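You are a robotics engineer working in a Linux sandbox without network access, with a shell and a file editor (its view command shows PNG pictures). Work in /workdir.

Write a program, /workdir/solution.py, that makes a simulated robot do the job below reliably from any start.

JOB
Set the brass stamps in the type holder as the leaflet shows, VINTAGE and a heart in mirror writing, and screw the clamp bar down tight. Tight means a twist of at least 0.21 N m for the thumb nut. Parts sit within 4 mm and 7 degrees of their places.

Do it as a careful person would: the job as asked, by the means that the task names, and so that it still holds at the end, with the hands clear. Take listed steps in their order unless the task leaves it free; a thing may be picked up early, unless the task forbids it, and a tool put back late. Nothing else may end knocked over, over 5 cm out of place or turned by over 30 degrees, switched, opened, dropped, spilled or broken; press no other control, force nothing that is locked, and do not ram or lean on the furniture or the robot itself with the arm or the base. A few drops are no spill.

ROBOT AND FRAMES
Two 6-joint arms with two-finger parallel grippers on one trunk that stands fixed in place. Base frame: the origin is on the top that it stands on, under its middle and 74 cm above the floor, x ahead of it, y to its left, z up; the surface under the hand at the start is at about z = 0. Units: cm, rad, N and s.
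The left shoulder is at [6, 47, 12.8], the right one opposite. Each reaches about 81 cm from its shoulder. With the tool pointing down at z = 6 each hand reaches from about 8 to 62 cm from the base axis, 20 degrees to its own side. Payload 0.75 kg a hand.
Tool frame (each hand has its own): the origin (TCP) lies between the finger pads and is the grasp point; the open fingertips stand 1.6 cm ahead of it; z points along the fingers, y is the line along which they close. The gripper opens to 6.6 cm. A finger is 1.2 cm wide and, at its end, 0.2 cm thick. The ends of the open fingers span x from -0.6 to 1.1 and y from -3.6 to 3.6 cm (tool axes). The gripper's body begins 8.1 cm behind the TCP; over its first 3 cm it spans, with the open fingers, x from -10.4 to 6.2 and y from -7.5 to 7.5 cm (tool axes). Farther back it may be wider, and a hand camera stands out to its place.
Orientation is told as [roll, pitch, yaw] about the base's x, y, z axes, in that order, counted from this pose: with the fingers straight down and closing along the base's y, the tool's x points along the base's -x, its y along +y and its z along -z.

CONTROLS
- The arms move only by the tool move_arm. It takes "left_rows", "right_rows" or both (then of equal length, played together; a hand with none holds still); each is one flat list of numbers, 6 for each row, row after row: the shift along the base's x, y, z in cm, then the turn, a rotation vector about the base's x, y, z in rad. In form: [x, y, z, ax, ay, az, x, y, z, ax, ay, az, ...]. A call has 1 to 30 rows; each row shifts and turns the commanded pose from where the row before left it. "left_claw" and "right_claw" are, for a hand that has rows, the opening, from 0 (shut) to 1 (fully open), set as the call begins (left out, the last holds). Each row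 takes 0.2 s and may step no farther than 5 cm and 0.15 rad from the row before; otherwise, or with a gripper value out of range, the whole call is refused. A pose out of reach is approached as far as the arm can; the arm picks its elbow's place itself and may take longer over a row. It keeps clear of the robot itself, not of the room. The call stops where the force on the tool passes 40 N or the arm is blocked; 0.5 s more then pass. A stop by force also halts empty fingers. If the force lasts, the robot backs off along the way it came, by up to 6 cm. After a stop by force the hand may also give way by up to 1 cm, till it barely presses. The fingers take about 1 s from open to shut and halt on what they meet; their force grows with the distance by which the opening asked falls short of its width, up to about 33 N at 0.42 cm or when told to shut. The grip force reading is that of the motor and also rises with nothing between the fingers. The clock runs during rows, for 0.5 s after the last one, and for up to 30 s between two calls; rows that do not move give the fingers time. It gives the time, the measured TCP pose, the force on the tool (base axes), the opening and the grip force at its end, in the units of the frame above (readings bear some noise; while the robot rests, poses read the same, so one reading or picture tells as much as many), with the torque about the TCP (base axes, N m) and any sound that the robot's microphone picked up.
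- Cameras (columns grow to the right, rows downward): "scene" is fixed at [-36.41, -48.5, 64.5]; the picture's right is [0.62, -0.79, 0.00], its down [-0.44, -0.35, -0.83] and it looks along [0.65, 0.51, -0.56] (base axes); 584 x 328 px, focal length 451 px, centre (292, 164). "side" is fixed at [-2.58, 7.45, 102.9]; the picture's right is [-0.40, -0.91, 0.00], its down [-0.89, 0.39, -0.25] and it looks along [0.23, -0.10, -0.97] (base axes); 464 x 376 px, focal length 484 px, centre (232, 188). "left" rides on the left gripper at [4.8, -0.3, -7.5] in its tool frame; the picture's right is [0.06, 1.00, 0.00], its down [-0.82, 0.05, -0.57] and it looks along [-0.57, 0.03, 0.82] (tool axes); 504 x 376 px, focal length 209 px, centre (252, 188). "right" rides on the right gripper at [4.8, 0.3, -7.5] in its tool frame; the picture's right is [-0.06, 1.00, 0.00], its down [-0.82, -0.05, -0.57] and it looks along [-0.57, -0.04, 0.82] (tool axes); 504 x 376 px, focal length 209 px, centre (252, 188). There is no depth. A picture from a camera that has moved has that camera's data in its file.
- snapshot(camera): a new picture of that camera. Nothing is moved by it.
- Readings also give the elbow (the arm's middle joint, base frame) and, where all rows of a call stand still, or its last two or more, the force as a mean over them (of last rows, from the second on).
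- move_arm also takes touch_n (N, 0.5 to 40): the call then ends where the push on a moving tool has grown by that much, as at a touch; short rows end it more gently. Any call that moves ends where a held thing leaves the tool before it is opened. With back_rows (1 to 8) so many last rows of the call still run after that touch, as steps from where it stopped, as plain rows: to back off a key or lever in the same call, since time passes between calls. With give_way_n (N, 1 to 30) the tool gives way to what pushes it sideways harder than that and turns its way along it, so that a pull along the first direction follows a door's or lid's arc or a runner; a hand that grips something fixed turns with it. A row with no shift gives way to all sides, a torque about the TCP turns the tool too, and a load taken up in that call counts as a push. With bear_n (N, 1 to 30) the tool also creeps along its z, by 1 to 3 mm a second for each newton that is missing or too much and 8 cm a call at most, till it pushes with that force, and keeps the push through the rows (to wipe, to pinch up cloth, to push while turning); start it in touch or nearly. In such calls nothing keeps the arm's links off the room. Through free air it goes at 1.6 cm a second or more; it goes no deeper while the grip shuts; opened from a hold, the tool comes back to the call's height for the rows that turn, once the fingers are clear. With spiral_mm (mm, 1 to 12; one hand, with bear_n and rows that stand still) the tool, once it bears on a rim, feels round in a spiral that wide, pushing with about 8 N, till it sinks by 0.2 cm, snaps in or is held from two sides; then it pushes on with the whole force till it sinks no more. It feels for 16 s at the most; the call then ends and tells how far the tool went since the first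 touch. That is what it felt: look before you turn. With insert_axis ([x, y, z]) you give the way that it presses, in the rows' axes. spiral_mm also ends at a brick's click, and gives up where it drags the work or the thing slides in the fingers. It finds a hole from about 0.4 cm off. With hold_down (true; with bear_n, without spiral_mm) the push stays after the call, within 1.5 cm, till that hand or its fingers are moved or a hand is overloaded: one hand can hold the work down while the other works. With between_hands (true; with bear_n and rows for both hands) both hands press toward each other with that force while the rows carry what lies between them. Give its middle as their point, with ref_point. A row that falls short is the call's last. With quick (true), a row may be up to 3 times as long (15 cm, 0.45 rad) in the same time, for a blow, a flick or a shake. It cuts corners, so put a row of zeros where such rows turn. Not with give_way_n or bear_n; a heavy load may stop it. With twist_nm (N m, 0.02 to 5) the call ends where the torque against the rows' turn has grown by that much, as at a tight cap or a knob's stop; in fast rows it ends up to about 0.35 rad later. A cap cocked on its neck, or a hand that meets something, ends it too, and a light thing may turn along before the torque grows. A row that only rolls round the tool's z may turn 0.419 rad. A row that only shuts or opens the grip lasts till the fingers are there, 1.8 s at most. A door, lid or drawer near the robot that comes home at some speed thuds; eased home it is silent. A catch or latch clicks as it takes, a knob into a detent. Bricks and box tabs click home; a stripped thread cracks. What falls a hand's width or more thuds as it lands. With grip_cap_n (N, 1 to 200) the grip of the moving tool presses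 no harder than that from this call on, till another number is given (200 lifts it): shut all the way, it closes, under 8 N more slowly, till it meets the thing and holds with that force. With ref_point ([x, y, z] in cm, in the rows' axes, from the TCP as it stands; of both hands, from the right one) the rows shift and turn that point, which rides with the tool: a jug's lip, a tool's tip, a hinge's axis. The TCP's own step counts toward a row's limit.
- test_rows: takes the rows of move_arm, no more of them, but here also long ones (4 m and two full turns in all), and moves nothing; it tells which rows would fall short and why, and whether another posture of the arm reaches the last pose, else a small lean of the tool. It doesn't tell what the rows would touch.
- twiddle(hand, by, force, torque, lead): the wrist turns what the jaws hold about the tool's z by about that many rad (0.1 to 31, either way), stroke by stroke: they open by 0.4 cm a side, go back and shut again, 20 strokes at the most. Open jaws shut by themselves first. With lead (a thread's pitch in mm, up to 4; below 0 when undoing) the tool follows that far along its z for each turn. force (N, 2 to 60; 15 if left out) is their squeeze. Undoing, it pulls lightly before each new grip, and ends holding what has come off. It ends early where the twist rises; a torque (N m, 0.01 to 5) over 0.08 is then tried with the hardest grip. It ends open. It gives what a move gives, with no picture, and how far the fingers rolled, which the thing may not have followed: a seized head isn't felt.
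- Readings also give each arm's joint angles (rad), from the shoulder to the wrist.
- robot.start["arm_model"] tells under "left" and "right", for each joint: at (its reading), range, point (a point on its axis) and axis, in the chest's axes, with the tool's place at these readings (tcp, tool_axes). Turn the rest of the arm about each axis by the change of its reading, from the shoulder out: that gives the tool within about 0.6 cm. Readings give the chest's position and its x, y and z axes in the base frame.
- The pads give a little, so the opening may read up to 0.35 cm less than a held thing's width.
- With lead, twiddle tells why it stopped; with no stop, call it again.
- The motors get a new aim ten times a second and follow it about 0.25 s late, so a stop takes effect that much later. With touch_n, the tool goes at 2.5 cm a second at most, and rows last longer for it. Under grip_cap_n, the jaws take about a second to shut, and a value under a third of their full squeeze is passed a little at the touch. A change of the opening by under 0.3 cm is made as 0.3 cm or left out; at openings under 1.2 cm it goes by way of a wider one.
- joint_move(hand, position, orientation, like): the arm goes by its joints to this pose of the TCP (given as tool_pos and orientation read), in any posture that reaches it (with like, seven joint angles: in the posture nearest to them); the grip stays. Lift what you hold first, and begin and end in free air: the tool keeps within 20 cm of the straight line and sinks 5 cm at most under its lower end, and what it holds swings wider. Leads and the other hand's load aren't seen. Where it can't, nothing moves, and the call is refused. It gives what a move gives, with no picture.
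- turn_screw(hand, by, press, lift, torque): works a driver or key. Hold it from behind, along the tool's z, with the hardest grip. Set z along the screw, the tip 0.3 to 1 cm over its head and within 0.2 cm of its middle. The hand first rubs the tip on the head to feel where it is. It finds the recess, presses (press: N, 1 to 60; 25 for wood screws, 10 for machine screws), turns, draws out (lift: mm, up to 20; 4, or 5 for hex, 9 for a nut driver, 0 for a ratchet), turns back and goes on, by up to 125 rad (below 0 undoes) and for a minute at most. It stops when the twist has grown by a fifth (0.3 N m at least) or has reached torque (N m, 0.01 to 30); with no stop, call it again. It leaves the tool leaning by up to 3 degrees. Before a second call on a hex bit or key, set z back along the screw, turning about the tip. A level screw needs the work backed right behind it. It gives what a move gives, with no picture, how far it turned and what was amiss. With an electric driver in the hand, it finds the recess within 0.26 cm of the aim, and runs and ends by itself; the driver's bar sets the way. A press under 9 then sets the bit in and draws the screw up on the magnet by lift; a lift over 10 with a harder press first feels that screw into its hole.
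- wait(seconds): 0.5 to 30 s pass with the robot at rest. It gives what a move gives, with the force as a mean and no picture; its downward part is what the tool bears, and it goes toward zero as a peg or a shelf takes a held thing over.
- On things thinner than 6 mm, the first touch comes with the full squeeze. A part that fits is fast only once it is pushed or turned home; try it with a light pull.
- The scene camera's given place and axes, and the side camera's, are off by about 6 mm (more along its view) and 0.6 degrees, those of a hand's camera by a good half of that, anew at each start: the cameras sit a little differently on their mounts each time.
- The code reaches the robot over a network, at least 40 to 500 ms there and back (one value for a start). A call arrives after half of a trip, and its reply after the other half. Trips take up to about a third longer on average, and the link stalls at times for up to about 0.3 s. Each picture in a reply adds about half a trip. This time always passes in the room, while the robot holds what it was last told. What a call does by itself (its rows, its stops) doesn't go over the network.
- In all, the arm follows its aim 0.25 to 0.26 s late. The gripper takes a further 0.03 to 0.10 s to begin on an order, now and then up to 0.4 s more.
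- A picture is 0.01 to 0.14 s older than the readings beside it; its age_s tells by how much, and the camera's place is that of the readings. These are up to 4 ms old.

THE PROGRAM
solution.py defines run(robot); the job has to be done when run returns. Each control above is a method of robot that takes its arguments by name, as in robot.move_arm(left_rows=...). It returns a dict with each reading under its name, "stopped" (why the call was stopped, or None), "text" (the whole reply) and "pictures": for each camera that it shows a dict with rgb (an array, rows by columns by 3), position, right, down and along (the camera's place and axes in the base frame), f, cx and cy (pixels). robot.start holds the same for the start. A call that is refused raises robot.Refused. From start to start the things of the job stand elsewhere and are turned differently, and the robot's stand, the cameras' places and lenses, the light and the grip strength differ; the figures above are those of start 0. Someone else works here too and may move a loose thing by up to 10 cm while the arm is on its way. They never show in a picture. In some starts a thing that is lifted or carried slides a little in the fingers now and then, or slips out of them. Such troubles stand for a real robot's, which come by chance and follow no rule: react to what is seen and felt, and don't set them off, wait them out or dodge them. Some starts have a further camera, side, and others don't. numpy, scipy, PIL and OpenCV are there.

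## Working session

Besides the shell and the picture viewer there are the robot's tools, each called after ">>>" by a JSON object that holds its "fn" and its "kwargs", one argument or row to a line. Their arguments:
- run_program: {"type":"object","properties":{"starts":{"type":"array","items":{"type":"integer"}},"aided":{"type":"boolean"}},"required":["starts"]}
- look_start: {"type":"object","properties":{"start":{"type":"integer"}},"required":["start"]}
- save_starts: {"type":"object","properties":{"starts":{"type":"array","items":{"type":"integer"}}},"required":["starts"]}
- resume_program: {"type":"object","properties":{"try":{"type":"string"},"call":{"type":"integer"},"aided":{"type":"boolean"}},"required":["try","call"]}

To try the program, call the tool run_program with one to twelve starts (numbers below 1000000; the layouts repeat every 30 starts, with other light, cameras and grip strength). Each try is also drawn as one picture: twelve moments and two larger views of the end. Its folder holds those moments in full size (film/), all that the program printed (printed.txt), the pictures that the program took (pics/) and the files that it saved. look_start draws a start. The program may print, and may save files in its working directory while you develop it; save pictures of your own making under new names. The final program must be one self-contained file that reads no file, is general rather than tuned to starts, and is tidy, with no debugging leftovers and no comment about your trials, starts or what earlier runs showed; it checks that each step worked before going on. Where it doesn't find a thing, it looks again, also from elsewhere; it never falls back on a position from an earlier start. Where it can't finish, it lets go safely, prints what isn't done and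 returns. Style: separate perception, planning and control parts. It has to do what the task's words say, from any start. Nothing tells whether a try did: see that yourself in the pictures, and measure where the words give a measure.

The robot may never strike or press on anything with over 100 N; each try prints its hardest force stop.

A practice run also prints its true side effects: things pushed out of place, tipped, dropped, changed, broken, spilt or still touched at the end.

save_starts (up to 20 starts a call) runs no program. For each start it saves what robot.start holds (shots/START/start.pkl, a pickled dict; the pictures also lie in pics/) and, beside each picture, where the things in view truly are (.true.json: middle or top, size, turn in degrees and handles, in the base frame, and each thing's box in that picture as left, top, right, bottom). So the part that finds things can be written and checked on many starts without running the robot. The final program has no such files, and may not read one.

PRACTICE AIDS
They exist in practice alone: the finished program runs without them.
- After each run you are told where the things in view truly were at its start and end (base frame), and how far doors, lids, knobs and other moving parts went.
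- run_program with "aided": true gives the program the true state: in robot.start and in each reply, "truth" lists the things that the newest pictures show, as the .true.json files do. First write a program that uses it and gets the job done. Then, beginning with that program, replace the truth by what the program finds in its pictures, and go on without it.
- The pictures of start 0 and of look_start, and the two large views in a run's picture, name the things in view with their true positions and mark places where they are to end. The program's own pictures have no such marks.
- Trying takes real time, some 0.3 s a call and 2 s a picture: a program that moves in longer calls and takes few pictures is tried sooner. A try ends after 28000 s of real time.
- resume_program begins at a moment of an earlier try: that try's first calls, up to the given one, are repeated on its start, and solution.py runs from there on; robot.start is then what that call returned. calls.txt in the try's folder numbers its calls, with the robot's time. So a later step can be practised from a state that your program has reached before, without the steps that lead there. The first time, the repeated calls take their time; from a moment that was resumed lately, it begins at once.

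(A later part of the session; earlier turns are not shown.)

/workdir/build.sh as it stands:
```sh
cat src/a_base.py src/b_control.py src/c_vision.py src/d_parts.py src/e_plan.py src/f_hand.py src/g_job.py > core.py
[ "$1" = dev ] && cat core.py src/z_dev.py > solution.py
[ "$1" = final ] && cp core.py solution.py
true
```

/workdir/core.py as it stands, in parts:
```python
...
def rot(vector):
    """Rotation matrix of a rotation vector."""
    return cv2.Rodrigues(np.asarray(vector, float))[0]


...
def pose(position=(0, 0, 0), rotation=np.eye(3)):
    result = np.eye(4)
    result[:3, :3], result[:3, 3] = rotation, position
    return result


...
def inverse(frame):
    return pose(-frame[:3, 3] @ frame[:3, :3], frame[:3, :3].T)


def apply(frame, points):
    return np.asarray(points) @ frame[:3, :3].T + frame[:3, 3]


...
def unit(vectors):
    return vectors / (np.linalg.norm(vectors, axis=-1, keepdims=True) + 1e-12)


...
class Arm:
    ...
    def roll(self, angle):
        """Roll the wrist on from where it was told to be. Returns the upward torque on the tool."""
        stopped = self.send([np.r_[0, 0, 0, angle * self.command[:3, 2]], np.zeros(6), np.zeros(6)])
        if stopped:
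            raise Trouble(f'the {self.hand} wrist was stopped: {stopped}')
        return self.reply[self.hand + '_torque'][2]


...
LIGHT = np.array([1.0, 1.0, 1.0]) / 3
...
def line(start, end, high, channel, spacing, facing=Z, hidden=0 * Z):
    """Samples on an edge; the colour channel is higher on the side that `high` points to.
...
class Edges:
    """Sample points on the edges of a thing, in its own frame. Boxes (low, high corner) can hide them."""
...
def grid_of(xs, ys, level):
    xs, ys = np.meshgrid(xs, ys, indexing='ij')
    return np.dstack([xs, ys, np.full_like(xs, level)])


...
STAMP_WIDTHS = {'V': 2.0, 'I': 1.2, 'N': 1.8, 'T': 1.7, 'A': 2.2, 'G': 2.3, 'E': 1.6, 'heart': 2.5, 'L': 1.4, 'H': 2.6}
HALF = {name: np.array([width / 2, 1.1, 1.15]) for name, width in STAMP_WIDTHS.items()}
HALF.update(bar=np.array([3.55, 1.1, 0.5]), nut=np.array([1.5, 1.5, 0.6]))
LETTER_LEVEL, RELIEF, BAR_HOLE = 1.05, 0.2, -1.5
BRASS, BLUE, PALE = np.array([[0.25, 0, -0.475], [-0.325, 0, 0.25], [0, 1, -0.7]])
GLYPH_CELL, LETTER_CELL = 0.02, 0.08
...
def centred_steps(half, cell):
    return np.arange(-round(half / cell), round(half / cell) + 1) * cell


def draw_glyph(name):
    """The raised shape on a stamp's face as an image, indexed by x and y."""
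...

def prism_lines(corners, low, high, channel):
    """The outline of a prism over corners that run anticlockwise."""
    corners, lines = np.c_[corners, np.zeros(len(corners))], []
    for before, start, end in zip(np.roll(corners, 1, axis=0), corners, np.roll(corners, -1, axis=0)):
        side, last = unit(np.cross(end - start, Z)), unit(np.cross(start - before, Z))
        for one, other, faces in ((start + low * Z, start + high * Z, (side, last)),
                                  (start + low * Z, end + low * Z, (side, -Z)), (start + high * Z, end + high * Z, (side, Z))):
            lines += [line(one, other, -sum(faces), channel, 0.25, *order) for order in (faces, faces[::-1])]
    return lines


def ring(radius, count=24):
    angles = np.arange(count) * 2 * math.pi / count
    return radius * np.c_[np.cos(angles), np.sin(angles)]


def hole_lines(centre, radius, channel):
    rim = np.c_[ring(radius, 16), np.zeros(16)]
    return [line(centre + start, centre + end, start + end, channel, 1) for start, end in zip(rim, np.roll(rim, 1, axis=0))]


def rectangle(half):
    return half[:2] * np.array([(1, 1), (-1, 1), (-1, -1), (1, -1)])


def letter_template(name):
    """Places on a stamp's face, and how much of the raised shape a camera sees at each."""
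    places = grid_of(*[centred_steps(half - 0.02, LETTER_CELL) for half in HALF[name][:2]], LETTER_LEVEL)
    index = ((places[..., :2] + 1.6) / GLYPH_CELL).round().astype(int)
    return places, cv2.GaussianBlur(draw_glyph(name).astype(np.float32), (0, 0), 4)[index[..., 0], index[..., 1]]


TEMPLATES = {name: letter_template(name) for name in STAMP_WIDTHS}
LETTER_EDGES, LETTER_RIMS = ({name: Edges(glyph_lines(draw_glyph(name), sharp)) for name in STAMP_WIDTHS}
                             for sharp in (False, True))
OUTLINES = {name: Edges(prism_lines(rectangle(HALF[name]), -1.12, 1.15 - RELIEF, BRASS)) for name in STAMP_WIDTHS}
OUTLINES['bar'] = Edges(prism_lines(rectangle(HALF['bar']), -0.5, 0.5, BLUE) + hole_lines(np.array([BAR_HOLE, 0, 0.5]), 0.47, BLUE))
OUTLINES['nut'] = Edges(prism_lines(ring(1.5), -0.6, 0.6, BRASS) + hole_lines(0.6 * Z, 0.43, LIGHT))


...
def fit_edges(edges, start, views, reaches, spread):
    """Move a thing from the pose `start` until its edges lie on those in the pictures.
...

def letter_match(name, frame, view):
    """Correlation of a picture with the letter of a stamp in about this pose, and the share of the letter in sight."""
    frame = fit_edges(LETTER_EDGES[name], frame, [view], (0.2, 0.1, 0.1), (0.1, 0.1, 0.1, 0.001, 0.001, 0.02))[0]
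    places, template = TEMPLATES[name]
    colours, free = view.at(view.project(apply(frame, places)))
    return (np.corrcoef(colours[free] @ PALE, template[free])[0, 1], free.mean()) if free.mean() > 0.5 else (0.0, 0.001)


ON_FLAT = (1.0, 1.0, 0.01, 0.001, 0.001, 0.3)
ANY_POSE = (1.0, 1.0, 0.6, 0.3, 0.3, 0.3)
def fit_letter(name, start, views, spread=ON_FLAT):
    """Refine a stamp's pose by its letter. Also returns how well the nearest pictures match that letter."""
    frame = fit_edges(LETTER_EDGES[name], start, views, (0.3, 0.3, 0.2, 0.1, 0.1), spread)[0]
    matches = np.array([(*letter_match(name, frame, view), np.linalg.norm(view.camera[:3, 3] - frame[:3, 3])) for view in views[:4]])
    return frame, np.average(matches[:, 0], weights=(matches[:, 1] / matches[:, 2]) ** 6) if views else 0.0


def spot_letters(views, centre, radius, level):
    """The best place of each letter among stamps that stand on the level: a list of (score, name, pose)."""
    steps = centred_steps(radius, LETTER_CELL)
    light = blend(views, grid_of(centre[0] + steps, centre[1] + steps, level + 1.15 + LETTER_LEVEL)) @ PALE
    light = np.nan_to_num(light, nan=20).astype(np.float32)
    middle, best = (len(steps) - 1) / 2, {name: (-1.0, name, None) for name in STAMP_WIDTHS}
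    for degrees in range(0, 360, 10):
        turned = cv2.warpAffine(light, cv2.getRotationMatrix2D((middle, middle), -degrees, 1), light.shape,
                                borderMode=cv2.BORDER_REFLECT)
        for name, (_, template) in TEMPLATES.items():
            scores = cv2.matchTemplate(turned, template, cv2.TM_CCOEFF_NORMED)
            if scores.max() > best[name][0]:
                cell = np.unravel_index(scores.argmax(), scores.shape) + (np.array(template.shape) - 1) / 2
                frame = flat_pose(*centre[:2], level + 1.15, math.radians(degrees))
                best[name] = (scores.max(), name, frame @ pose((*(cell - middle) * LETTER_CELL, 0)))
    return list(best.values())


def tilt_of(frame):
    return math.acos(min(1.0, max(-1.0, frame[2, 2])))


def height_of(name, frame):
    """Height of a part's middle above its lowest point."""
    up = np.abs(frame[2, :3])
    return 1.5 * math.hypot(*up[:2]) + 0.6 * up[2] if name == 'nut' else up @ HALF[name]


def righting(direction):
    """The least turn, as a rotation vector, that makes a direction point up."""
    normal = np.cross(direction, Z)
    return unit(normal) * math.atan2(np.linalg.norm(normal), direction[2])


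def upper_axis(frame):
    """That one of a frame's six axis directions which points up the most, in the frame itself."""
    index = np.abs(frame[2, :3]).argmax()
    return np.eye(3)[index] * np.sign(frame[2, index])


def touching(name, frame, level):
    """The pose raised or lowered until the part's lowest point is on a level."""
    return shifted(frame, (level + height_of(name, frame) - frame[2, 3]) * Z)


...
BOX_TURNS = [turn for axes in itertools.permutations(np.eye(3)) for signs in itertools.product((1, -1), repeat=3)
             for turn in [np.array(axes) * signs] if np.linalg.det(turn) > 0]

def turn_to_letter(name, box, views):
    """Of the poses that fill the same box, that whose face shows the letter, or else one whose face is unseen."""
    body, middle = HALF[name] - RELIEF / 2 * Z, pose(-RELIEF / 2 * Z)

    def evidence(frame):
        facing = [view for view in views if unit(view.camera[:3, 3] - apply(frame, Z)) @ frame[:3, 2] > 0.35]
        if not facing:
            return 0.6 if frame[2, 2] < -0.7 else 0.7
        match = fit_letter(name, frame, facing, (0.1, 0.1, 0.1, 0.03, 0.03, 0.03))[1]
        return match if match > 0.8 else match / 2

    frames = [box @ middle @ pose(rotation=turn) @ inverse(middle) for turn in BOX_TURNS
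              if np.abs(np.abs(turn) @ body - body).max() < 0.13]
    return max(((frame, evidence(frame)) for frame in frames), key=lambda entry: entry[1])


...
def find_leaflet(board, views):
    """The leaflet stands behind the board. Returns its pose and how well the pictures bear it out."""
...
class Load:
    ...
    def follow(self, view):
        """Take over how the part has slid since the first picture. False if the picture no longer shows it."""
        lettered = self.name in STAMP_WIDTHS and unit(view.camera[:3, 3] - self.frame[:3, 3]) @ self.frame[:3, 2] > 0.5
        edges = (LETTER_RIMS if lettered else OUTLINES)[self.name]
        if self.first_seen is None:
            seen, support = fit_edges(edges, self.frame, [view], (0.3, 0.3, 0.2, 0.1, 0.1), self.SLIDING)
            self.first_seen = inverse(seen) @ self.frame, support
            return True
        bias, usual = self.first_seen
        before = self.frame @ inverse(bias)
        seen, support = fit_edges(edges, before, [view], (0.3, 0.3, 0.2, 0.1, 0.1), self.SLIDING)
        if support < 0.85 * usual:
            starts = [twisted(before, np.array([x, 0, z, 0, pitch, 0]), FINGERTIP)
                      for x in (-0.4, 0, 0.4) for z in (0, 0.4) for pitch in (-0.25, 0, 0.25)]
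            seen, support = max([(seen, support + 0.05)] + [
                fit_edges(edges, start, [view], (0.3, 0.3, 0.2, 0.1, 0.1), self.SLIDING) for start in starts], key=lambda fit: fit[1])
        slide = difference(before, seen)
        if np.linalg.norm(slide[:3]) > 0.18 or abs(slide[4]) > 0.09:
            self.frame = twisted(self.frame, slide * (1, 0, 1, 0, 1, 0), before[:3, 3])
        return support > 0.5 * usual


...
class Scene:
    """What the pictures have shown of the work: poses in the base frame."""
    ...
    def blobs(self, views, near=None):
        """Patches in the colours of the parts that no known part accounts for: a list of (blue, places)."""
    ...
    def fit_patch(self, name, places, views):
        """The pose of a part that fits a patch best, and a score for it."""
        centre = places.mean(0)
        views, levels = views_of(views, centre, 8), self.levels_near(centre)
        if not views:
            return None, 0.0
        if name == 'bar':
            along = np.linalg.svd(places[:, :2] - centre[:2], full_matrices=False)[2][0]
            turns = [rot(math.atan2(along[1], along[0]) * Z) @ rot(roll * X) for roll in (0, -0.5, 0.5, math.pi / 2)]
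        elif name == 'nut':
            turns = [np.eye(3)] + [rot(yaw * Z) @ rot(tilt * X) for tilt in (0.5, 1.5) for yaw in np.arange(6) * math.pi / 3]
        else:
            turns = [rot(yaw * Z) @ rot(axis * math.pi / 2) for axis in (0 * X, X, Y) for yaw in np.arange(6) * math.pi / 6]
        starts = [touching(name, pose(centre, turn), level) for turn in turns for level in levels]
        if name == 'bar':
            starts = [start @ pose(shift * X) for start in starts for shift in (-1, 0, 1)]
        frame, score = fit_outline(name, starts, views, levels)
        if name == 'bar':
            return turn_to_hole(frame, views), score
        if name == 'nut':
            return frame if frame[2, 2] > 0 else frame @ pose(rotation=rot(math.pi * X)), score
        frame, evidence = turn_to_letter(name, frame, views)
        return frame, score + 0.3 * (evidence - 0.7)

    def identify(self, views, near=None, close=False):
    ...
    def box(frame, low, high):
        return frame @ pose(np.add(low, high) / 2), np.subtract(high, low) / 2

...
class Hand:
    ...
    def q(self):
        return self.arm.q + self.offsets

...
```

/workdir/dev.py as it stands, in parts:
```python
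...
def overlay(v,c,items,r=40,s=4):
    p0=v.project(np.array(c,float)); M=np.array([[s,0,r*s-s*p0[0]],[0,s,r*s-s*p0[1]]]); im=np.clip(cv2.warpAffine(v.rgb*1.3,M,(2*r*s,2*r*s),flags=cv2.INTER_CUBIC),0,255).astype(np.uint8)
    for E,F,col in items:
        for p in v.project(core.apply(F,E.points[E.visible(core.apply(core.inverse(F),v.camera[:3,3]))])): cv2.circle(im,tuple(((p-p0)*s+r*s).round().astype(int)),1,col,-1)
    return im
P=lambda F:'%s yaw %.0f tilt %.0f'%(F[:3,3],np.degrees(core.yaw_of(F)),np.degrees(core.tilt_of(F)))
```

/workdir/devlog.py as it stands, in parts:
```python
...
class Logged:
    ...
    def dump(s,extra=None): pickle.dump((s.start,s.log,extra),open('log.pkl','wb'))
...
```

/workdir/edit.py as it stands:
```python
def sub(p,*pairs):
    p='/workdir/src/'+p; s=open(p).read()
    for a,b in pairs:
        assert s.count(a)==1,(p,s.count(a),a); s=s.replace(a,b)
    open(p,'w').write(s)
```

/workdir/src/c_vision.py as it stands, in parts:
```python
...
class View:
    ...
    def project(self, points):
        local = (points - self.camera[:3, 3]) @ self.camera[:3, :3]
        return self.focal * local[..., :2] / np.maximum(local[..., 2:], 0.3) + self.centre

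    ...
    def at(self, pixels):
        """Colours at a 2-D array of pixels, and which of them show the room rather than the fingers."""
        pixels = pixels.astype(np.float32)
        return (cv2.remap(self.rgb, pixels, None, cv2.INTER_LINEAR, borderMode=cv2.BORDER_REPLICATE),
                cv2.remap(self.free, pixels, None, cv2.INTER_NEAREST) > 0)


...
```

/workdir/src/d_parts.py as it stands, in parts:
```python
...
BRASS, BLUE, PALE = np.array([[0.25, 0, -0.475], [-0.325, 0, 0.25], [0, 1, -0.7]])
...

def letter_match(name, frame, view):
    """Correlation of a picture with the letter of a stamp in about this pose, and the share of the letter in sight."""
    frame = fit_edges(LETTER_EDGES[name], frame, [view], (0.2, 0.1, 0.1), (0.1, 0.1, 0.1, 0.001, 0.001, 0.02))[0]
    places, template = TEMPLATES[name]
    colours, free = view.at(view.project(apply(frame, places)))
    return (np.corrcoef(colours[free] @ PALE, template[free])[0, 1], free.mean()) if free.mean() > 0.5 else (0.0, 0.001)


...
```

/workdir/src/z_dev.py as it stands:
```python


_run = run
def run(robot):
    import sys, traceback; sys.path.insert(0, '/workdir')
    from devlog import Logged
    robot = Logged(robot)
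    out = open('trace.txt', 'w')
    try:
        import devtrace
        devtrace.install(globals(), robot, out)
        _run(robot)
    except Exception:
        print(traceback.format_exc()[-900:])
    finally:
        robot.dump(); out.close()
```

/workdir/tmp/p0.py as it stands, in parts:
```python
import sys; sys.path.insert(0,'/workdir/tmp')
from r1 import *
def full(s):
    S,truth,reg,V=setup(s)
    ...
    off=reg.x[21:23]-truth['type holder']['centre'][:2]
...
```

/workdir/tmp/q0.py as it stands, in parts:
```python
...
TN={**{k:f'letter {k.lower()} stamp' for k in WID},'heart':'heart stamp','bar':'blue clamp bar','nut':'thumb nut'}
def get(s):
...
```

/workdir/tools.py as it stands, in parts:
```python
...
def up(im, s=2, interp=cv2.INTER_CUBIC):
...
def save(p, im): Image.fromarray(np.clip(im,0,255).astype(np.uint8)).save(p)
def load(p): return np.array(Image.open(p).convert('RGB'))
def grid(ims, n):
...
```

View /workdir/tmp/a.png

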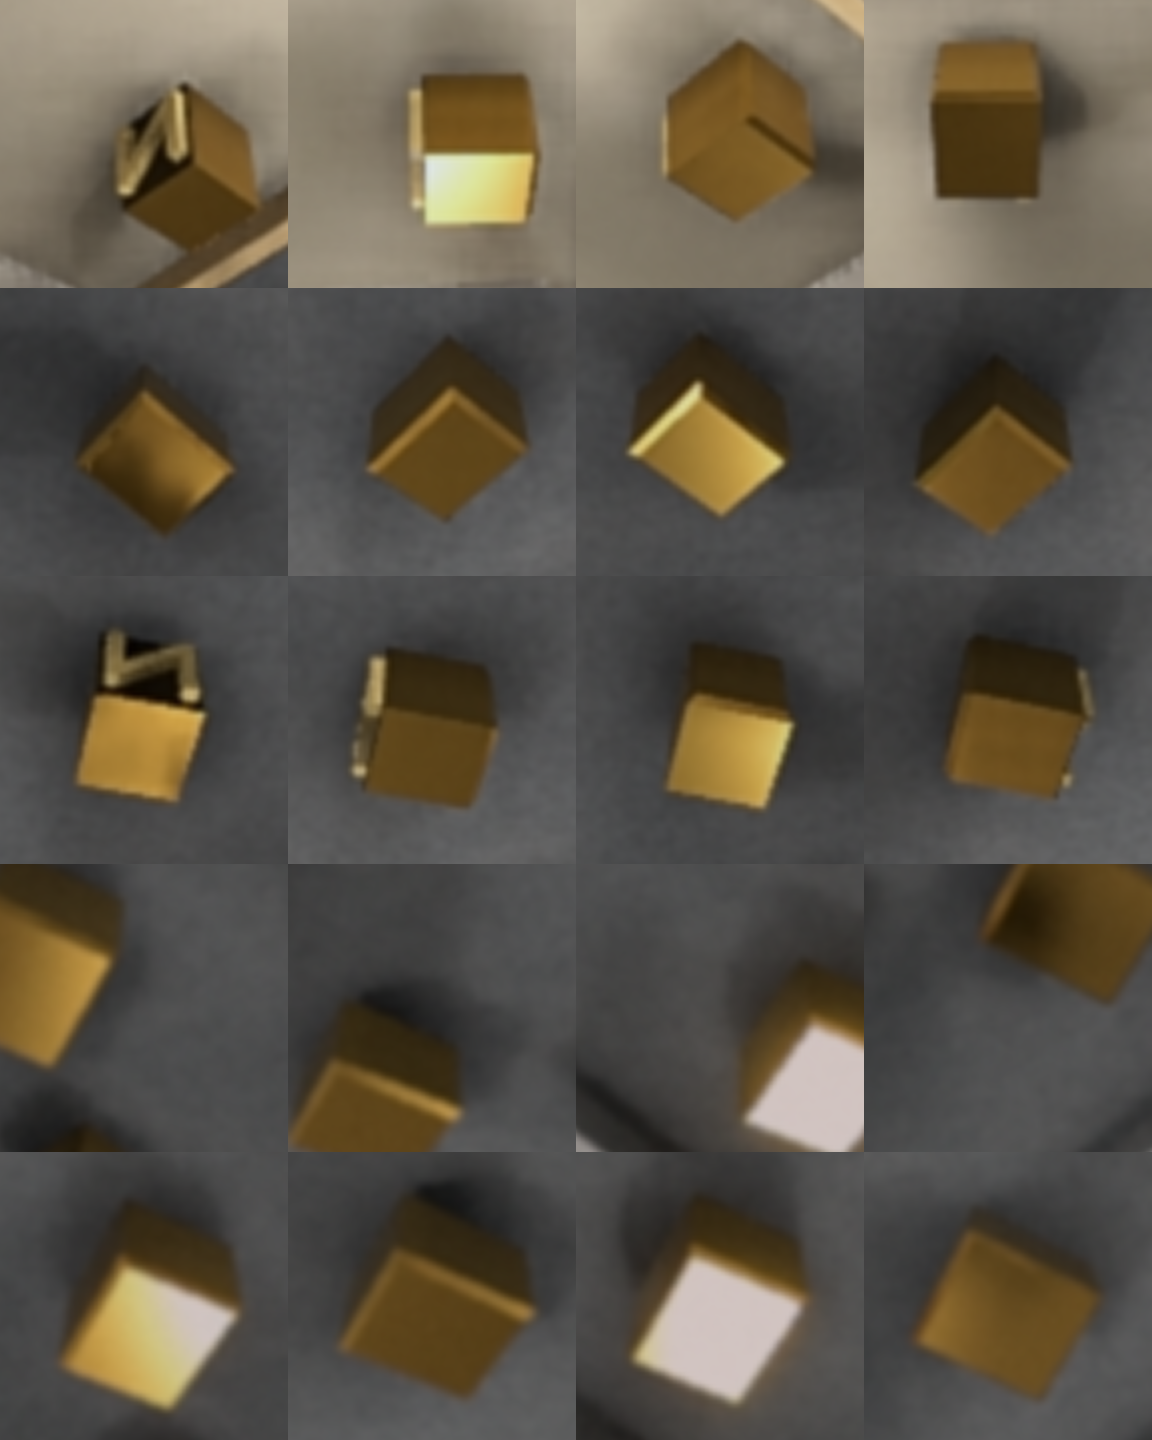

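```bash
cd /workdir && cat tmp/cache.py | head -40; echo ------; cat tmp/q8.py | head -50; ls -la tmp/cache*.pkl | head -3
```

```text
import sys; sys.path.insert(0,'/workdir/tmp')
from p0 import *
for s in STARTS:
    S,truth,reg,V=full(s)
    for vs in V.values():
        for v in vs: v.rgb=v.rgb.astype(np.float16)
    pickle.dump((truth,reg.x,reg.covariance,reg.mounts,{k:[v.__dict__ for v in vs] for k,vs in V.items()}),open(f'tmp/cache{s}.pkl','wb'))
------
import sys; sys.path.insert(0,'/workdir/tmp')
from q0 import *
import glob,json
def scene_of(s):
    T={}
    for f in sorted(glob.glob(f'shots/{s}/pics/*.true.json')):
        d=json.load(open(f)); d=d if isinstance(d,list) else d.get('things',d)
        for t in d: T[t['name']]=t
    sc=Scene(); tp=lambda n:[*T[n]['centre'][:2],np.radians(T[n]['yaw'])]
    sc.registration.x[18:21]=tp('type board'); sc.registration.x[21:24]=tp('type holder')
    l=T['leaflet']; sc.leaflet=flat_pose(*l['centre'][:2],0,np.radians(l['yaw']+90))@pose((-9.1,0,0),rot(.45*Y))
    for n,tn in TN.items():
        if tn not in T: print(s,'no truth',n); continue
        t=T[tn]; F=flat_pose(*t['centre'],np.radians(t['yaw'])); tilt=np.radians(t['tilt'])
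        loc=apply(inverse(sc.board),F[:3,3])[:2]; k=np.argmax(np.abs(loc)-BOARD_HALF); out=sc.board[:3,k]*np.sign(loc[k])
        if t['tilt']>80:
            ax=X if abs(t['centre'][2]-1.1)<.05 and n!='A' or (n=='A' and s==11) else Y
            if ax is X: c=[F@pose(rotation=rot(sg*np.pi/2*X)) for sg in (1,-1)]
            else: c=[F@pose(rotation=rot(a*Z)@rot(np.pi/2*Y)) for a in np.arange(4)*np.pi/2]
            F=touching(n,max(c,key=lambda G:G[:3,2]@out),0)
        elif t['tilt']>3: F=pose(F[:3,3],rot(np.cross(Z,out)*tilt)@F[:3,:3])
        else: F=touching(n,F,MAT_LEVEL if F[2,3]>HALF[n][2]+.6 else 0)
        sc.parts[n]=F
    return sc
if __name__=='__main__':
  for s in ([int(a) for a in sys.argv[1:]] or range(30)):
    sc=scene_of(s); out=[]; t0=time.time()
    for n in ORDER:
        if n not in sc.parts: continue
        d=n+':'
        for k in range(5):
            t1=time.time(); m=Planner(sc,n).next_move()
            if m is None: m=Planner(sc,n,-.2).next_move(); d+='!'
            if m is None: d+='FAIL'; break
            lean=lambda T:round(np.degrees(np.arccos(min(1,-T[2,2]))))
            d+=m.hand[0].upper()+(f'{lean(m.frame@m.grasp.tool)}' if lean(m.frame@m.grasp.tool) else '')+(f'({m.cost:.1f})' if m.cost>2.5 else '')+(f'[{time.time()-t1:.0f}s]' if time.time()-t1>4 else '')
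            if m.target is None: break
            d+=f'>{lean(m.target@m.grasp.tool) or ""}@{m.target[0,3]:.0f},{m.target[1,3]:.0f} '; sc.parts[n]=resting(n,m.target,float(sc.ground(m.target[:3,3])))
        sc.parts[n]=sc.holder@SEATS[n]; out.append(d)
    print(s,' | '.join(out),'%.0fs'%(time.time()-t0),flush=True)
-rw-r--r-- 1 agent agent 69023793 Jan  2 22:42 tmp/cache0.pkl
-rw-r--r-- 1 agent agent 69023796 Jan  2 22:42 tmp/cache1.pkl
-rw-r--r-- 1 agent agent 73005499 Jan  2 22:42 tmp/cache11.pkl
```

```bash
cd /workdir && cat tmp/q0.py; echo -----; cat tmp/q6.py | head -30; python - <<'EOF'
import pickle
t,x,c,m,V=pickle.load(open('/workdir/tmp/cache4.pkl','rb'))
print({k:len(v) for k,v in V.items()}); print(list(V.values())[0][0].keys())
EOF
```

```text
import sys; sys.path.insert(0,'/workdir')
from core import *; import pickle,time
from tools import *
np.set_printoptions(precision=2,suppress=True,linewidth=220)
STARTS=(0,1,2,4,5,8,9,11,12,15,20,23)
WID={'V':2.0,'I':1.2,'N':1.8,'T':1.7,'A':2.2,'G':2.3,'E':1.6,'heart':2.5,'L':1.4,'H':2.6}
TN={**{k:f'letter {k.lower()} stamp' for k in WID},'heart':'heart stamp','bar':'blue clamp bar','nut':'thumb nut'}
def get(s):
    truth,x,cov,mounts,D=pickle.load(open(f'/workdir/tmp/cache{s}.pkl','rb')); reg=Registration(); reg.x,reg.covariance,reg.mounts=x,cov,mounts; V={}
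    for k,ds in D.items():
        V[k]=[]
        for d in ds: v=View.__new__(View); v.__dict__.update(d); v.rgb=v.rgb.astype(np.float32); V[k].append(v)
    return truth,reg,V
def crop(v,c,r=40,s=3):
    p=v.project(np.array(c,float)); M=np.array([[s,0,r*s-s*p[0]],[0,s,r*s-s*p[1]]]); return np.clip(cv2.warpAffine(v.rgb*1.3,M,(2*r*s,2*r*s),flags=cv2.INTER_CUBIC),0,255).astype(np.uint8)
-----
import sys; sys.path.insert(0,'/workdir/tmp')
from q0 import *
truth,reg,V=get(2); ims=[]
for n,F in (('I',flat_pose(25.52,-34.98,1.15,np.radians(truth[TN['I']]['yaw']))),('A',flat_pose(15.01,-26.54,2.27,np.radians(truth[TN['A']]['yaw'])))):
  views=views_of(V['survey']+V[TN[n]],F[:3,3])
  for v in views:
    G,k=fit_letter(n,F,[v]); print(n,v.hand,round(np.linalg.norm(v.camera[:3,3]-F[:3,3])),difference(F,G)[[0,1,5]],round(k,2),v.error*[10,10,10,1e3,1e3,1e3],v.support)
    c=F[:3,3]; im=crop(v,c,24,4); p0=v.project(c); E=LETTER_EDGES[n]
    for p in v.project(apply(F,E.points)): cv2.circle(im,tuple(((p-p0)*4+96).round().astype(int)),0,(255,0,0),-1)
    ims.append(im)
save('tmp/a.png',up(grid(ims,6),1.5))
{'finger': 6, 'survey': 24, 'type holder': 4, 'letter v stamp': 1, 'letter t stamp': 1, 'blue clamp bar': 4, 'thumb nut': 4, 'letter h stamp': 1, 'letter i stamp': 4, 'letter n stamp': 1, 'letter a stamp': 1, 'letter g stamp': 1, 'letter e stamp': 1, 'heart stamp': 1, 'letter l stamp': 1}
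dict_keys(['hand', 'q', 'width', 'focal', 'centre', 'rgb', 'free', 'camera', 'tool'])
```

```bash
cd /workdir && cp src/d_parts.py tmp/d_parts_old.py && python - <<'EOF'
from edit import sub
sub('d_parts.py',
('''def prism_lines(corners, low, high, channel):
    """The outline of a prism over corners that run anticlockwise."""
    corners, lines = np.c_[corners, np.zeros(len(corners))], []
    for before, start, end in zip(np.roll(corners, 1, axis=0), corners, np.roll(corners, -1, axis=0)):
        side, last = unit(np.cross(end - start, Z)), unit(np.cross(start - before, Z))
        for one, other, faces in ((start + low * Z, start + high * Z, (side, last)),
                                  (start + low * Z, end + low * Z, (side, -Z)), (start + high * Z, end + high * Z, (side, Z))):
            lines += [line(one, other, -sum(faces), channel, 0.25, *order) for order in (faces, faces[::-1])]
    return lines
''','''def solid_lines(sections, channel):
    """The outline of a convex solid, given by level sections (anticlockwise corners, height) from the bottom up."""
    corners = np.array([np.c_[section, np.full(len(section), height)] for section, height in sections])
    following = np.roll(corners, -1, axis=1)
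    walls = unit(np.cross((following - corners)[:-1], np.diff(corners, axis=0)))
    faces = np.concatenate([0 * walls[:1] - Z, walls, 0 * walls[:1] + Z])
    edges = [(corners, following, faces[:-1], faces[1:]), (corners[:-1], corners[1:], walls, np.roll(walls, 1, axis=1))]
    return [line(start, end, -one - other, channel, 0.25, *order) for arrays in edges
            for start, end, one, other in zip(*[array.reshape(-1, 3) for array in arrays]) for order in ((one, other), (other, one))]
'''),
('''def letter_template(name):
    """Places on a stamp's face, and how much of the raised shape a camera sees at each."""
    places = grid_of(*[centred_steps(half - 0.02, LETTER_CELL) for half in HALF[name][:2]], LETTER_LEVEL)
    index = ((places[..., :2] + 1.6) / GLYPH_CELL).round().astype(int)
    return places, cv2.GaussianBlur(draw_glyph(name).astype(np.float32), (0, 0), 4)[index[..., 0], index[..., 1]]


TEMPLATES = {name: letter_template(name) for name in STAMP_WIDTHS}
''','''SOFT_GLYPHS = {name: cv2.GaussianBlur(draw_glyph(name).astype(np.float32), (0, 0), 4) for name in STAMP_WIDTHS}


def letter_template(name, sight=Z):
    """Places on a stamp's face, and how much of the raised shape and its walls is seen at each from a direction."""
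    places = grid_of(*[centred_steps(half - 0.02, LETTER_CELL) for half in HALF[name][:2]], LETTER_LEVEL)
    sweep = np.linspace(-0.4, 0.4, 3)[:, None, None, None] * RELIEF * sight[:2] / max(sight[2], 0.25)
    index = ((places[..., :2] + sweep + 1.6) / GLYPH_CELL).round().astype(int).clip(0, len(SOFT_GLYPHS[name]) - 1)
    return places, SOFT_GLYPHS[name][index[..., 0], index[..., 1]].max(0)


TEMPLATES = {name: letter_template(name)[1] for name in STAMP_WIDTHS}
'''),
('''OUTLINES = {name: Edges(prism_lines(rectangle(HALF[name]), -1.12, 1.15 - RELIEF, BRASS)) for name in STAMP_WIDTHS}
OUTLINES['bar'] = Edges(prism_lines(rectangle(HALF['bar']), -0.5, 0.5, BLUE) + hole_lines(np.array([BAR_HOLE, 0, 0.5]), 0.47, BLUE))
OUTLINES['nut'] = Edges(prism_lines(ring(1.5), -0.6, 0.6, BRASS) + hole_lines(0.6 * Z, 0.43, LIGHT))
''','''OUTLINES = {name: Edges(solid_lines([(rectangle(HALF[name] - CHAMFER), -1.15), (rectangle(HALF[name]), CHAMFER - 1.15),
                                     (rectangle(HALF[name]), 1.15 - RELIEF)], BRASS)) for name in STAMP_WIDTHS}
OUTLINES['bar'] = Edges(solid_lines([(rectangle(HALF['bar']), z) for z in (-0.5, 0.5)], BLUE)
                        + hole_lines(np.array([BAR_HOLE, 0, 0.5]), 0.47, BLUE))
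OUTLINES['nut'] = Edges(solid_lines([(ring(1.5), z) for z in (-0.6, 0.6)], BRASS) + hole_lines(0.6 * Z, 0.43, LIGHT))
'''),
("LETTER_LEVEL, RELIEF, BAR_HOLE = 1.05, 0.2, -1.5","LETTER_LEVEL, RELIEF, CHAMFER, BAR_HOLE = 1.05, 0.2, 0.15, -1.5"),
("    places, template = TEMPLATES[name]\n","    places, template = letter_template(name, sight_of(view, frame))\n"),
("for name, (_, template) in TEMPLATES.items():","for name, template in TEMPLATES.items():"),
('''def letter_match(name''','''def sight_of(view, frame):
    """The direction from a stamp's face to the camera, in the stamp's axes."""
    return unit(apply(inverse(frame), view.camera[:3, 3]) - LETTER_LEVEL * Z)


def letter_match(name'''),
('''def turn_to_letter(name, box, views):
    """Of the poses that fill the same box, that whose face shows the letter, or else one whose face is unseen."""
    body, middle = HALF[name] - RELIEF / 2 * Z, pose(-RELIEF / 2 * Z)

    def evidence(frame):
        facing = [view for view in views if unit(view.camera[:3, 3] - apply(frame, Z)) @ frame[:3, 2] > 0.35]
        if not facing:
            return 0.6 if frame[2, 2] < -0.7 else 0.7
        match = fit_letter(name, frame, facing, (0.1, 0.1, 0.1, 0.03, 0.03, 0.03))[1]
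        return match if match > 0.8 else match / 2

    frames = [box @ middle @ pose(rotation=turn) @ inverse(middle) for turn in BOX_TURNS
              if np.abs(np.abs(turn) @ body - body).max() < 0.13]
    return max(((frame, evidence(frame)) for frame in frames), key=lambda entry: entry[1])
''','''def letter_evidence(name, frame, views):
    """How well the pictures show a stamp's letter on its face; a middling value if none shows that face."""
    facing = sorted((view for view in views if sight_of(view, frame)[2] > 0.22), key=lambda view: -sight_of(view, frame)[2])
    return max((letter_match(name, frame, view)[0] for view in facing[:2]), default=0.5 if frame[2, 2] < -0.7 else 0.55)


def turn_to_letter(name, box, views):
    """Of the poses that fill about the same box, that which its outline and its letter bear out best, and a score."""
    body, middle, fits = HALF[name] - RELIEF / 2 * Z, pose(-RELIEF / 2 * Z), []
    flat, level = tilt_of(box @ pose(rotation=rot(righting(upper_axis(box))).T)) < 0.02, box[2, 3] - height_of(name, box)
    for turn in BOX_TURNS:
        if np.abs(np.abs(turn) @ body - body).max() < 0.22:
            start = box @ middle @ pose(rotation=turn) @ inverse(middle)
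            frame, support = fit_edges(OUTLINES[name], touching(name, start, level) if flat else start, views[:5],
                                       (0.3, 0.2, 0.1, 0.1), ON_FLAT if flat else ANY_POSE)
            fits.append((frame, support + 0.6 * (letter_evidence(name, frame, views) - 0.5)))
    return max(fits, key=lambda fit: fit[1])
'''),
('''        frame, evidence = turn_to_letter(name, frame, views)
        return frame, score + 0.3 * (evidence - 0.7)
''','''        return turn_to_letter(name, frame, views)
'''),
("for axis in (0 * X, X, Y) for yaw in np.arange(6) * math.pi / 6]","for axis in (0 * X, X, Y, 2 * X) for yaw in np.arange(6) * math.pi / 6]"),
("unit(view.camera[:3, 3] - self.frame[:3, 3]) @ self.frame[:3, 2] > 0.5","sight_of(view, self.frame)[2] > 0.45"),
)
EOF
sh build.sh
cat > tmp/mkcases.py <<'EOF'
import sys; sys.path.insert(0,'/workdir/tmp')
from q0 import *
import copy
def slim(V):
    out=[]
    for v in V: v=copy.copy(v); v.rgb=v.rgb.astype(np.float16); out.append(v)
    return out
cases=[]
for s in (4,5,8,11,12,15,20,23):
    truth,reg,V=get(s); sc=Scene(); sc.registration=reg
    sc.leaflet=find_leaflet(sc.board,V['survey'])[0]
    for n in STAMP_WIDTHS:
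        t=truth[TN[n]]
        if t['tilt']>10: cases.append((f'005_{s}',n,sc,slim(V[TN[n]]),np.array(t['centre']),t))
for s,i,sc,a,T in pickle.load(open('tmp/ident.pkl','rb')):
    for n in sc.sought:
        if n in STAMP_WIDTHS and T[TN[n]]['tilt']>10 and np.linalg.norm(a[1]-T[TN[n]]['centre'])<4: cases.append((f'014_{s}_{i}',n,sc,slim(a[0]),a[1],T[TN[n]]))
pickle.dump(cases,open('tmp/cases.pkl','wb')); print(len(cases))
EOF
python tmp/mkcases.py
cat > tmp/d8.py <<'EOF'
import sys; sys.path.insert(0,'/workdir')
from dev import *; from core import *
import core,time
ims=[]
le=core.letter_evidence; EV=[]
def le2(n,F,V):
    r=le(n,F,V); EV.append(r); return r
core.letter_evidence=le2
for tag,n,sc,V,p,t in pickle.load(open('tmp/cases.pkl','rb')):
    for v in V: v.rgb=v.rgb.astype(np.float32)
    B=[pl for b,pl in sc.blobs(V,p) if not b]; pl=min(B,key=lambda q:np.linalg.norm(q.mean(0)-p))
    t0=time.time(); EV.clear(); F,s=sc.fit_patch(n,pl,V); dt=time.time()-t0; ev=np.sort(EV)[::-1][:5]
    others=sorted(((round(sc.fit_patch(m,pl,V)[1],2),m) for m in (list(STAMP_WIDTHS) if len(sys.argv)>1 else []) if m!=n),reverse=True)[:2]
    print(tag,n,'%.2f'%s,P(F),'| true',t['centre'],t['yaw'],t['tilt'],'ev',ev,'%.1fs'%dt,[(float(a),b) for a,b in others])
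    v=max(V,key=lambda v:sight_of(v,F)[2]); ims.append(overlay(v,F[:3,3],[(OUTLINES[n],F,(255,0,0)),(LETTER_EDGES[n],F,(0,255,255))],r=32,s=4))
save('tmp/a.png',grid(ims,6))
EOF
python tmp/d8.py all
```

```text
16
005_4 I 0.97 [ 44.94 -24.5    1.1 ] yaw 81 tilt 90 | true [45.5, -24.2, 1.1] 81.0 90 ev [0.55 0.55 0.5  0.5  0.39] 0.1s [(0.86, 'heart'), (0.86, 'N')]
005_5 N 0.93 [ 46.49 -29.71   1.13] yaw 86 tilt 90 | true [46.0, -30.0, 1.1] -93.0 90 ev [0.55 0.55 0.55 0.55 0.55] 0.3s [(0.87, 'T'), (0.73, 'V')]
005_8 N 0.79 [ 35.81 -41.25   0.91] yaw -35 tilt 90 | true [35.5, -41.3, 0.9] 136.0 90 ev [0.55 0.55 0.55 0.55 0.55] 0.4s [(0.78, 'V'), (0.77, 'L')]
005_11 A 0.91 [ 44.13 -20.59   1.1 ] yaw 72 tilt 90 | true [45.0, -20.7, 1.1] 69.0 90 ev [0.55 0.55 0.55 0.55 0.55] 0.1s [(0.95, 'N'), (0.94, 'heart')]
005_12 E 0.62 [ 21.62 -35.99   0.72] yaw -99 tilt 98 | true [21.5, -36.0, 0.8] 169.0 90 ev [0.55 0.55 0.55 0.55 0.55] 0.3s [(0.69, 'V'), (0.62, 'T')]
005_15 A 0.87 [ 29.53 -31.45   1.11] yaw -1 tilt 90 | true [29.0, -31.7, 1.1] 164.0 90 ev [0.55 0.55 0.55 0.55 0.55] 0.4s [(0.87, 'V'), (0.86, 'G')]
005_20 I 0.91 [ 45.89 -36.8    0.62] yaw -68 tilt 90 | true [45.7, -37.1, 0.6] 177.0 90 ev [0.55 0.55 0.55 0.55 0.55] 0.2s [(0.89, 'L'), (0.84, 'T')]
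005_20 A 0.78 [ 33.34 -35.49   1.15] yaw -119 tilt 93 | true [33.2, -35.9, 1.1] -66.0 90 ev [0.55 0.55 0.55 0.55 0.55] 0.4s [(0.78, 'V'), (0.76, 'N')]
005_23 A 0.77 [ 27.97 -41.74   1.1 ] yaw 12 tilt 90 | true [27.7, -41.6, 1.1] 12.0 90 ev [0.55 0.55 0.55 0.55 0.55] 0.4s [(0.76, 'E'), (0.74, 'G')]
014_35_87 N 0.98 [ 46.46 -29.71   1.14] yaw -92 tilt 90 | true [46.0, -30.0, 1.1] -93.0 90 ev [0.78 0.78 0.55 0.55 0.55] 0.3s [(0.69, 'V'), (0.65, 'T')]
014_35_219 N 0.80 [ 24.93 -10.32   2.36] yaw -1 tilt 180 | true [24.6, -10.4, 2.3] 179.0 180 ev [0.5  0.5  0.5  0.5  0.39] 0.3s [(0.7, 'T'), (0.62, 'E')]
014_35_245 N 1.02 [26.05 -5.82  2.25] yaw 117 tilt 90 | true [25.7, -6.0, 2.2] -63.0 90 ev [0.84 0.84 0.57 0.57 0.5 ] 0.3s [(0.7, 'V'), (0.7, 'T')]
014_35_272 N 0.88 [25.94 -6.22  2.33] yaw -3 tilt 180 | true [25.6, -6.4, 2.3] 177.0 180 ev [0.5  0.5  0.5  0.5  0.44] 0.3s [(0.75, 'T'), (0.68, 'V')]
014_35_298 N 0.91 [25.11 11.11  2.23] yaw 57 tilt 90 | true [24.9, 11.0, 2.2] 57.0 90 ev [0.72 0.72 0.61 0.61 0.53] 0.3s [(0.69, 'V'), (0.62, 'A')]
014_30_418 heart 0.74 [28.46  8.95  2.39] yaw 21 tilt 1 | true [28.9, 8.9, 2.3] 21.0 180 ev [0.75 0.69 0.62 0.55 0.55] 0.3s [(0.6, 'G'), (0.51, 'A')]
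014_30_448 heart 0.48 [28.48  8.95  2.28] yaw 22 tilt 179 | true [28.9, 8.9, 2.3] 21.0 180 ev [0.66 0.55 0.55 0.53 0.5 ] 0.3s [(0.39, 'T'), (0.39, 'H')]
```

View /workdir/tmp/a.png

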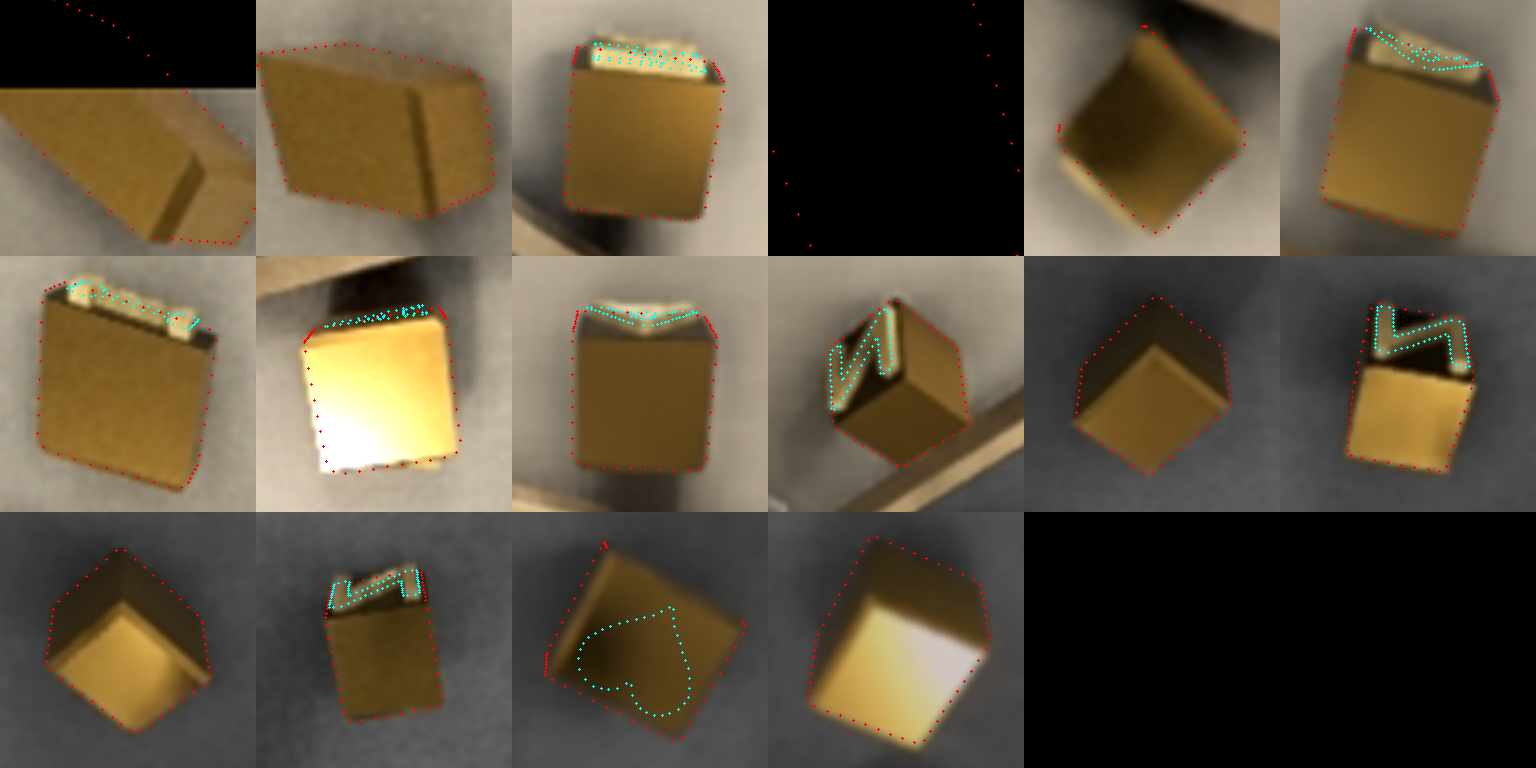

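```bash
cd /workdir && python - <<'EOF'
from edit import sub
sub('d_parts.py',
('''def letter_match(name, frame, view):
    """Correlation of a picture with the letter of a stamp in about this pose, and the share of the letter in sight."""
    frame = fit_edges(LETTER_EDGES[name], frame, [view], (0.2, 0.1, 0.1), (0.1, 0.1, 0.1, 0.001, 0.001, 0.02))[0]
    places, template = letter_template(name, sight_of(view, frame))
    colours, free = view.at(view.project(apply(frame, places)))
    return (np.corrcoef(colours[free] @ PALE, template[free])[0, 1], free.mean()) if free.mean() > 0.5 else (0.0, 0.001)
''','''def letter_match(name, frame, view, sharp=False):
    """Correlation of a picture with the letter of a stamp in about this pose, and the share of the letter in sight.

    With sharp only the fine detail counts, which the soft reflections on a plain face don't have.
    """
    frame = fit_edges(LETTER_EDGES[name], frame, [view], (0.2, 0.1, 0.1), (0.1, 0.1, 0.1, 0.001, 0.001, 0.02))[0]
    places, template = letter_template(name, sight_of(view, frame))
    colours, free = view.at(view.project(apply(frame, places)))
    images = [image - sharp * cv2.GaussianBlur(image, (0, 0), 3) for image in (colours @ PALE, template)]
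    return (np.corrcoef(images[0][free], images[1][free])[0, 1], free.mean()) if free.mean() > 0.5 else (0.0, 0.001)
'''),
("letter_match(name, frame, view)[0] for view in facing[:2]), default=0.5 if frame[2, 2] < -0.7 else 0.55)","letter_match(name, frame, view, True)[0] for view in facing[:2]), default=0.45 if frame[2, 2] < -0.7 else 0.5)"))
EOF
sh build.sh; python tmp/d8.py | grep 014
```

```text
014_35_87 N 0.90 [ 46.46 -29.71   1.14] yaw 88 tilt 90 | true [46.0, -30.0, 1.1] -93.0 90 ev [0.65 0.65 0.56 0.56 0.5 ] 0.3s []
014_35_219 N 0.77 [ 24.93 -10.32   2.36] yaw -1 tilt 180 | true [24.6, -10.4, 2.3] 179.0 180 ev [0.45 0.45 0.45 0.45 0.3 ] 0.3s []
014_35_245 N 1.03 [26.05 -5.82  2.25] yaw 117 tilt 90 | true [25.7, -6.0, 2.2] -63.0 90 ev [0.87 0.87 0.45 0.45 0.45] 0.3s []
014_35_272 N 0.85 [25.94 -6.22  2.33] yaw -3 tilt 180 | true [25.6, -6.4, 2.3] 177.0 180 ev [0.45 0.45 0.45 0.45 0.42] 0.3s []
014_35_298 N 0.93 [25.11 11.11  2.23] yaw 57 tilt 90 | true [24.9, 11.0, 2.2] 57.0 90 ev [0.76 0.76 0.45 0.45 0.45] 0.3s []
014_30_418 heart 0.65 [28.46  8.95  2.39] yaw 21 tilt 1 | true [28.9, 8.9, 2.3] 21.0 180 ev [0.54 0.5  0.5  0.5  0.5 ] 0.3s []
014_30_448 heart 0.45 [28.48  8.95  2.28] yaw 22 tilt 179 | true [28.9, 8.9, 2.3] 21.0 180 ev [0.58 0.5  0.5  0.45 0.45] 0.3s []
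```

```bash
cd /workdir && cat > tmp/d9.py <<'EOF'
import sys; sys.path.insert(0,'/workdir')
from dev import *; from core import *
import core,time
R=[]
def lm(name, frame, view, sharp=False):
    frame = fit_edges(LETTER_EDGES[name], frame, [view], (0.2, 0.1, 0.1), (0.1, 0.1, 0.1, 0.001, 0.001, 0.02))[0]
    places, template = letter_template(name, sight_of(view, frame))
    colours, free = view.at(view.project(apply(frame, places)))
    if free.mean()<.5: return 0,0.001
    cc=[np.corrcoef(*[(image - s * cv2.GaussianBlur(image, (0, 0), 3))[free] for image in (colours @ PALE, template)])[0,1] for s in(0,1)]
    g=colours[...,1][free]; t=template[free]; hi,lo=np.median(g[t>.8]),np.percentile(g[t<.3],40)
    R.append((*cc,(hi-lo)/(hi+lo),sight_of(view,frame)[2],np.degrees(tilt_of(frame)),np.degrees(math.atan2(frame[1,2],frame[0,2]))))
    return cc[0],1
core.letter_match=lm
for tag,n,sc,V,p,t in pickle.load(open('tmp/cases.pkl','rb')):
    for v in V: v.rgb=v.rgb.astype(np.float32)
    B=[pl for b,pl in sc.blobs(V,p) if not b]; pl=min(B,key=lambda q:np.linalg.norm(q.mean(0)-p))
    R.clear(); F,s=sc.fit_patch(n,pl,V); A=np.array(R)
    if len(A): print(tag,n,t['tilt'],*np.unique(A.round(2),axis=0)[::-1][:3],'maxc',A[A[:,2].argmax()])
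EOF
python tmp/d9.py
```

```text
005_4 I 90 [  0.39   0.5   -0.03   0.62  90.   171.4 ] [ 0.28  0.17 -0.    0.7   0.   68.1 ] maxc [ 0.28  0.17 -0.    0.7   0.   68.1 ]
005_5 N 90 [  0.5    0.26  -0.02   0.68  89.99 179.43] [ 0.49  0.43  0.    0.77  0.02 82.3 ] [  0.47   0.26   0.02   0.67  89.99 179.25] maxc [  0.37   0.37   0.02   0.67  89.99 176.82]
005_8 N 90 [  0.22   0.33   0.     0.98   0.02 136.11] [  0.12   0.04   0.01   0.98   0.02 172.04] [  0.11   0.1   -0.     0.97   0.02 173.97] maxc [  0.06   0.15   0.01   0.97   0.02 142.17]
005_11 A 90 [  0.31   0.17  -0.01   0.6   90.   161.88] [  0.21  -0.03  -0.03   0.6   90.   161.83] [  0.16   0.21  -0.04   0.6   90.   161.79] maxc [ -0.07  -0.03  -0.     0.73   0.   -71.99]
005_15 A 90 [  -0.14   -0.02   -0.07    0.96    0.02 -169.2 ] [  -0.2    -0.02   -0.09    0.96    0.02 -170.02] [  -0.2    -0.06   -0.09    0.97    0.02 -171.13] maxc [  -0.14   -0.02   -0.07    0.96    0.02 -169.2 ]
005_20 I 90 [  0.26   0.3   -0.06   0.48  90.   178.36] [  0.08   0.06  -0.06   0.38  90.   177.96] maxc [  0.26   0.3   -0.06   0.48  90.   178.36]
005_20 A 90 [ 0.49  0.17  0.08  1.    7.   71.73] [ 0.48  0.16  0.1   0.99  7.   71.43] [ 0.4   0.11  0.11  1.    7.   71.77] maxc [ 0.38  0.09  0.11  0.99  7.   71.74]
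005_23 A 90 [  0.34   0.12  -0.     0.97   0.01 -37.58] [  0.31   0.1   -0.     0.97   0.01 -37.51] [  0.3    0.13  -0.     0.97   0.01 -41.34] maxc [  0.19   0.05   0.01   0.97   0.01 -36.91]
014_35_87 N 90 [ 0.78  0.65  0.56  0.53 90.   -3.45] [  0.54   0.33   0.     0.45  90.   175.4 ] [   0.5     0.36    0.03    0.68    0.   -174.73] maxc [ 0.78  0.65  0.56  0.53 90.   -3.45]
014_35_219 N 180 [  0.39   0.29  -0.     0.84   2.01 -32.66] [  0.38   0.28  -0.     0.82   0.39 -76.66] [  0.37   0.23   0.01   0.32  89.48 -91.  ] maxc [  0.16   0.3    0.17   0.93   0.39 -77.38]
014_35_245 N 90 [ 0.84  0.87  0.66  0.47 90.   27.58] [  0.57   0.35   0.25   0.82   0.01 -41.46] [  0.53   0.31   0.01   0.82   0.01 -41.01] maxc [ 0.84  0.87  0.66  0.47 90.   27.58]
014_35_272 N 180 [  0.44   0.28   0.3    0.81   3.5  -30.7 ] [  0.39   0.27  -0.     0.84   3.5  -30.08] [  0.37   0.33   0.     0.81   0.13 152.18] maxc [  0.44   0.28   0.3    0.81   3.5  -30.7 ]
014_35_298 N 90 [  0.72   0.76   0.45   0.27  89.99 -32.79] [  0.61   0.43   0.21   0.27  90.   -32.45] [   0.53    0.33   -0.      0.81    0.01 -162.62] maxc [  0.72   0.76   0.45   0.27  89.99 -32.79]
014_30_418 heart 180 [   0.75    0.4     0.25    0.27   89.03 -167.58] [  0.69   0.54   0.18   0.84   1.26 -34.4 ] [   0.62    0.4     0.09    0.96    1.93 -135.56] maxc [   0.75    0.4     0.25    0.27   89.03 -167.58]
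014_30_448 heart 180 [   0.66    0.58    0.31    0.82    3.31 -132.12] [   0.53    0.23    0.29    0.82    3.31 -132.03] [ 0.44  0.43  0.02  0.93  0.37 49.72] maxc [   0.66    0.58    0.31    0.82    3.31 -132.12]
```

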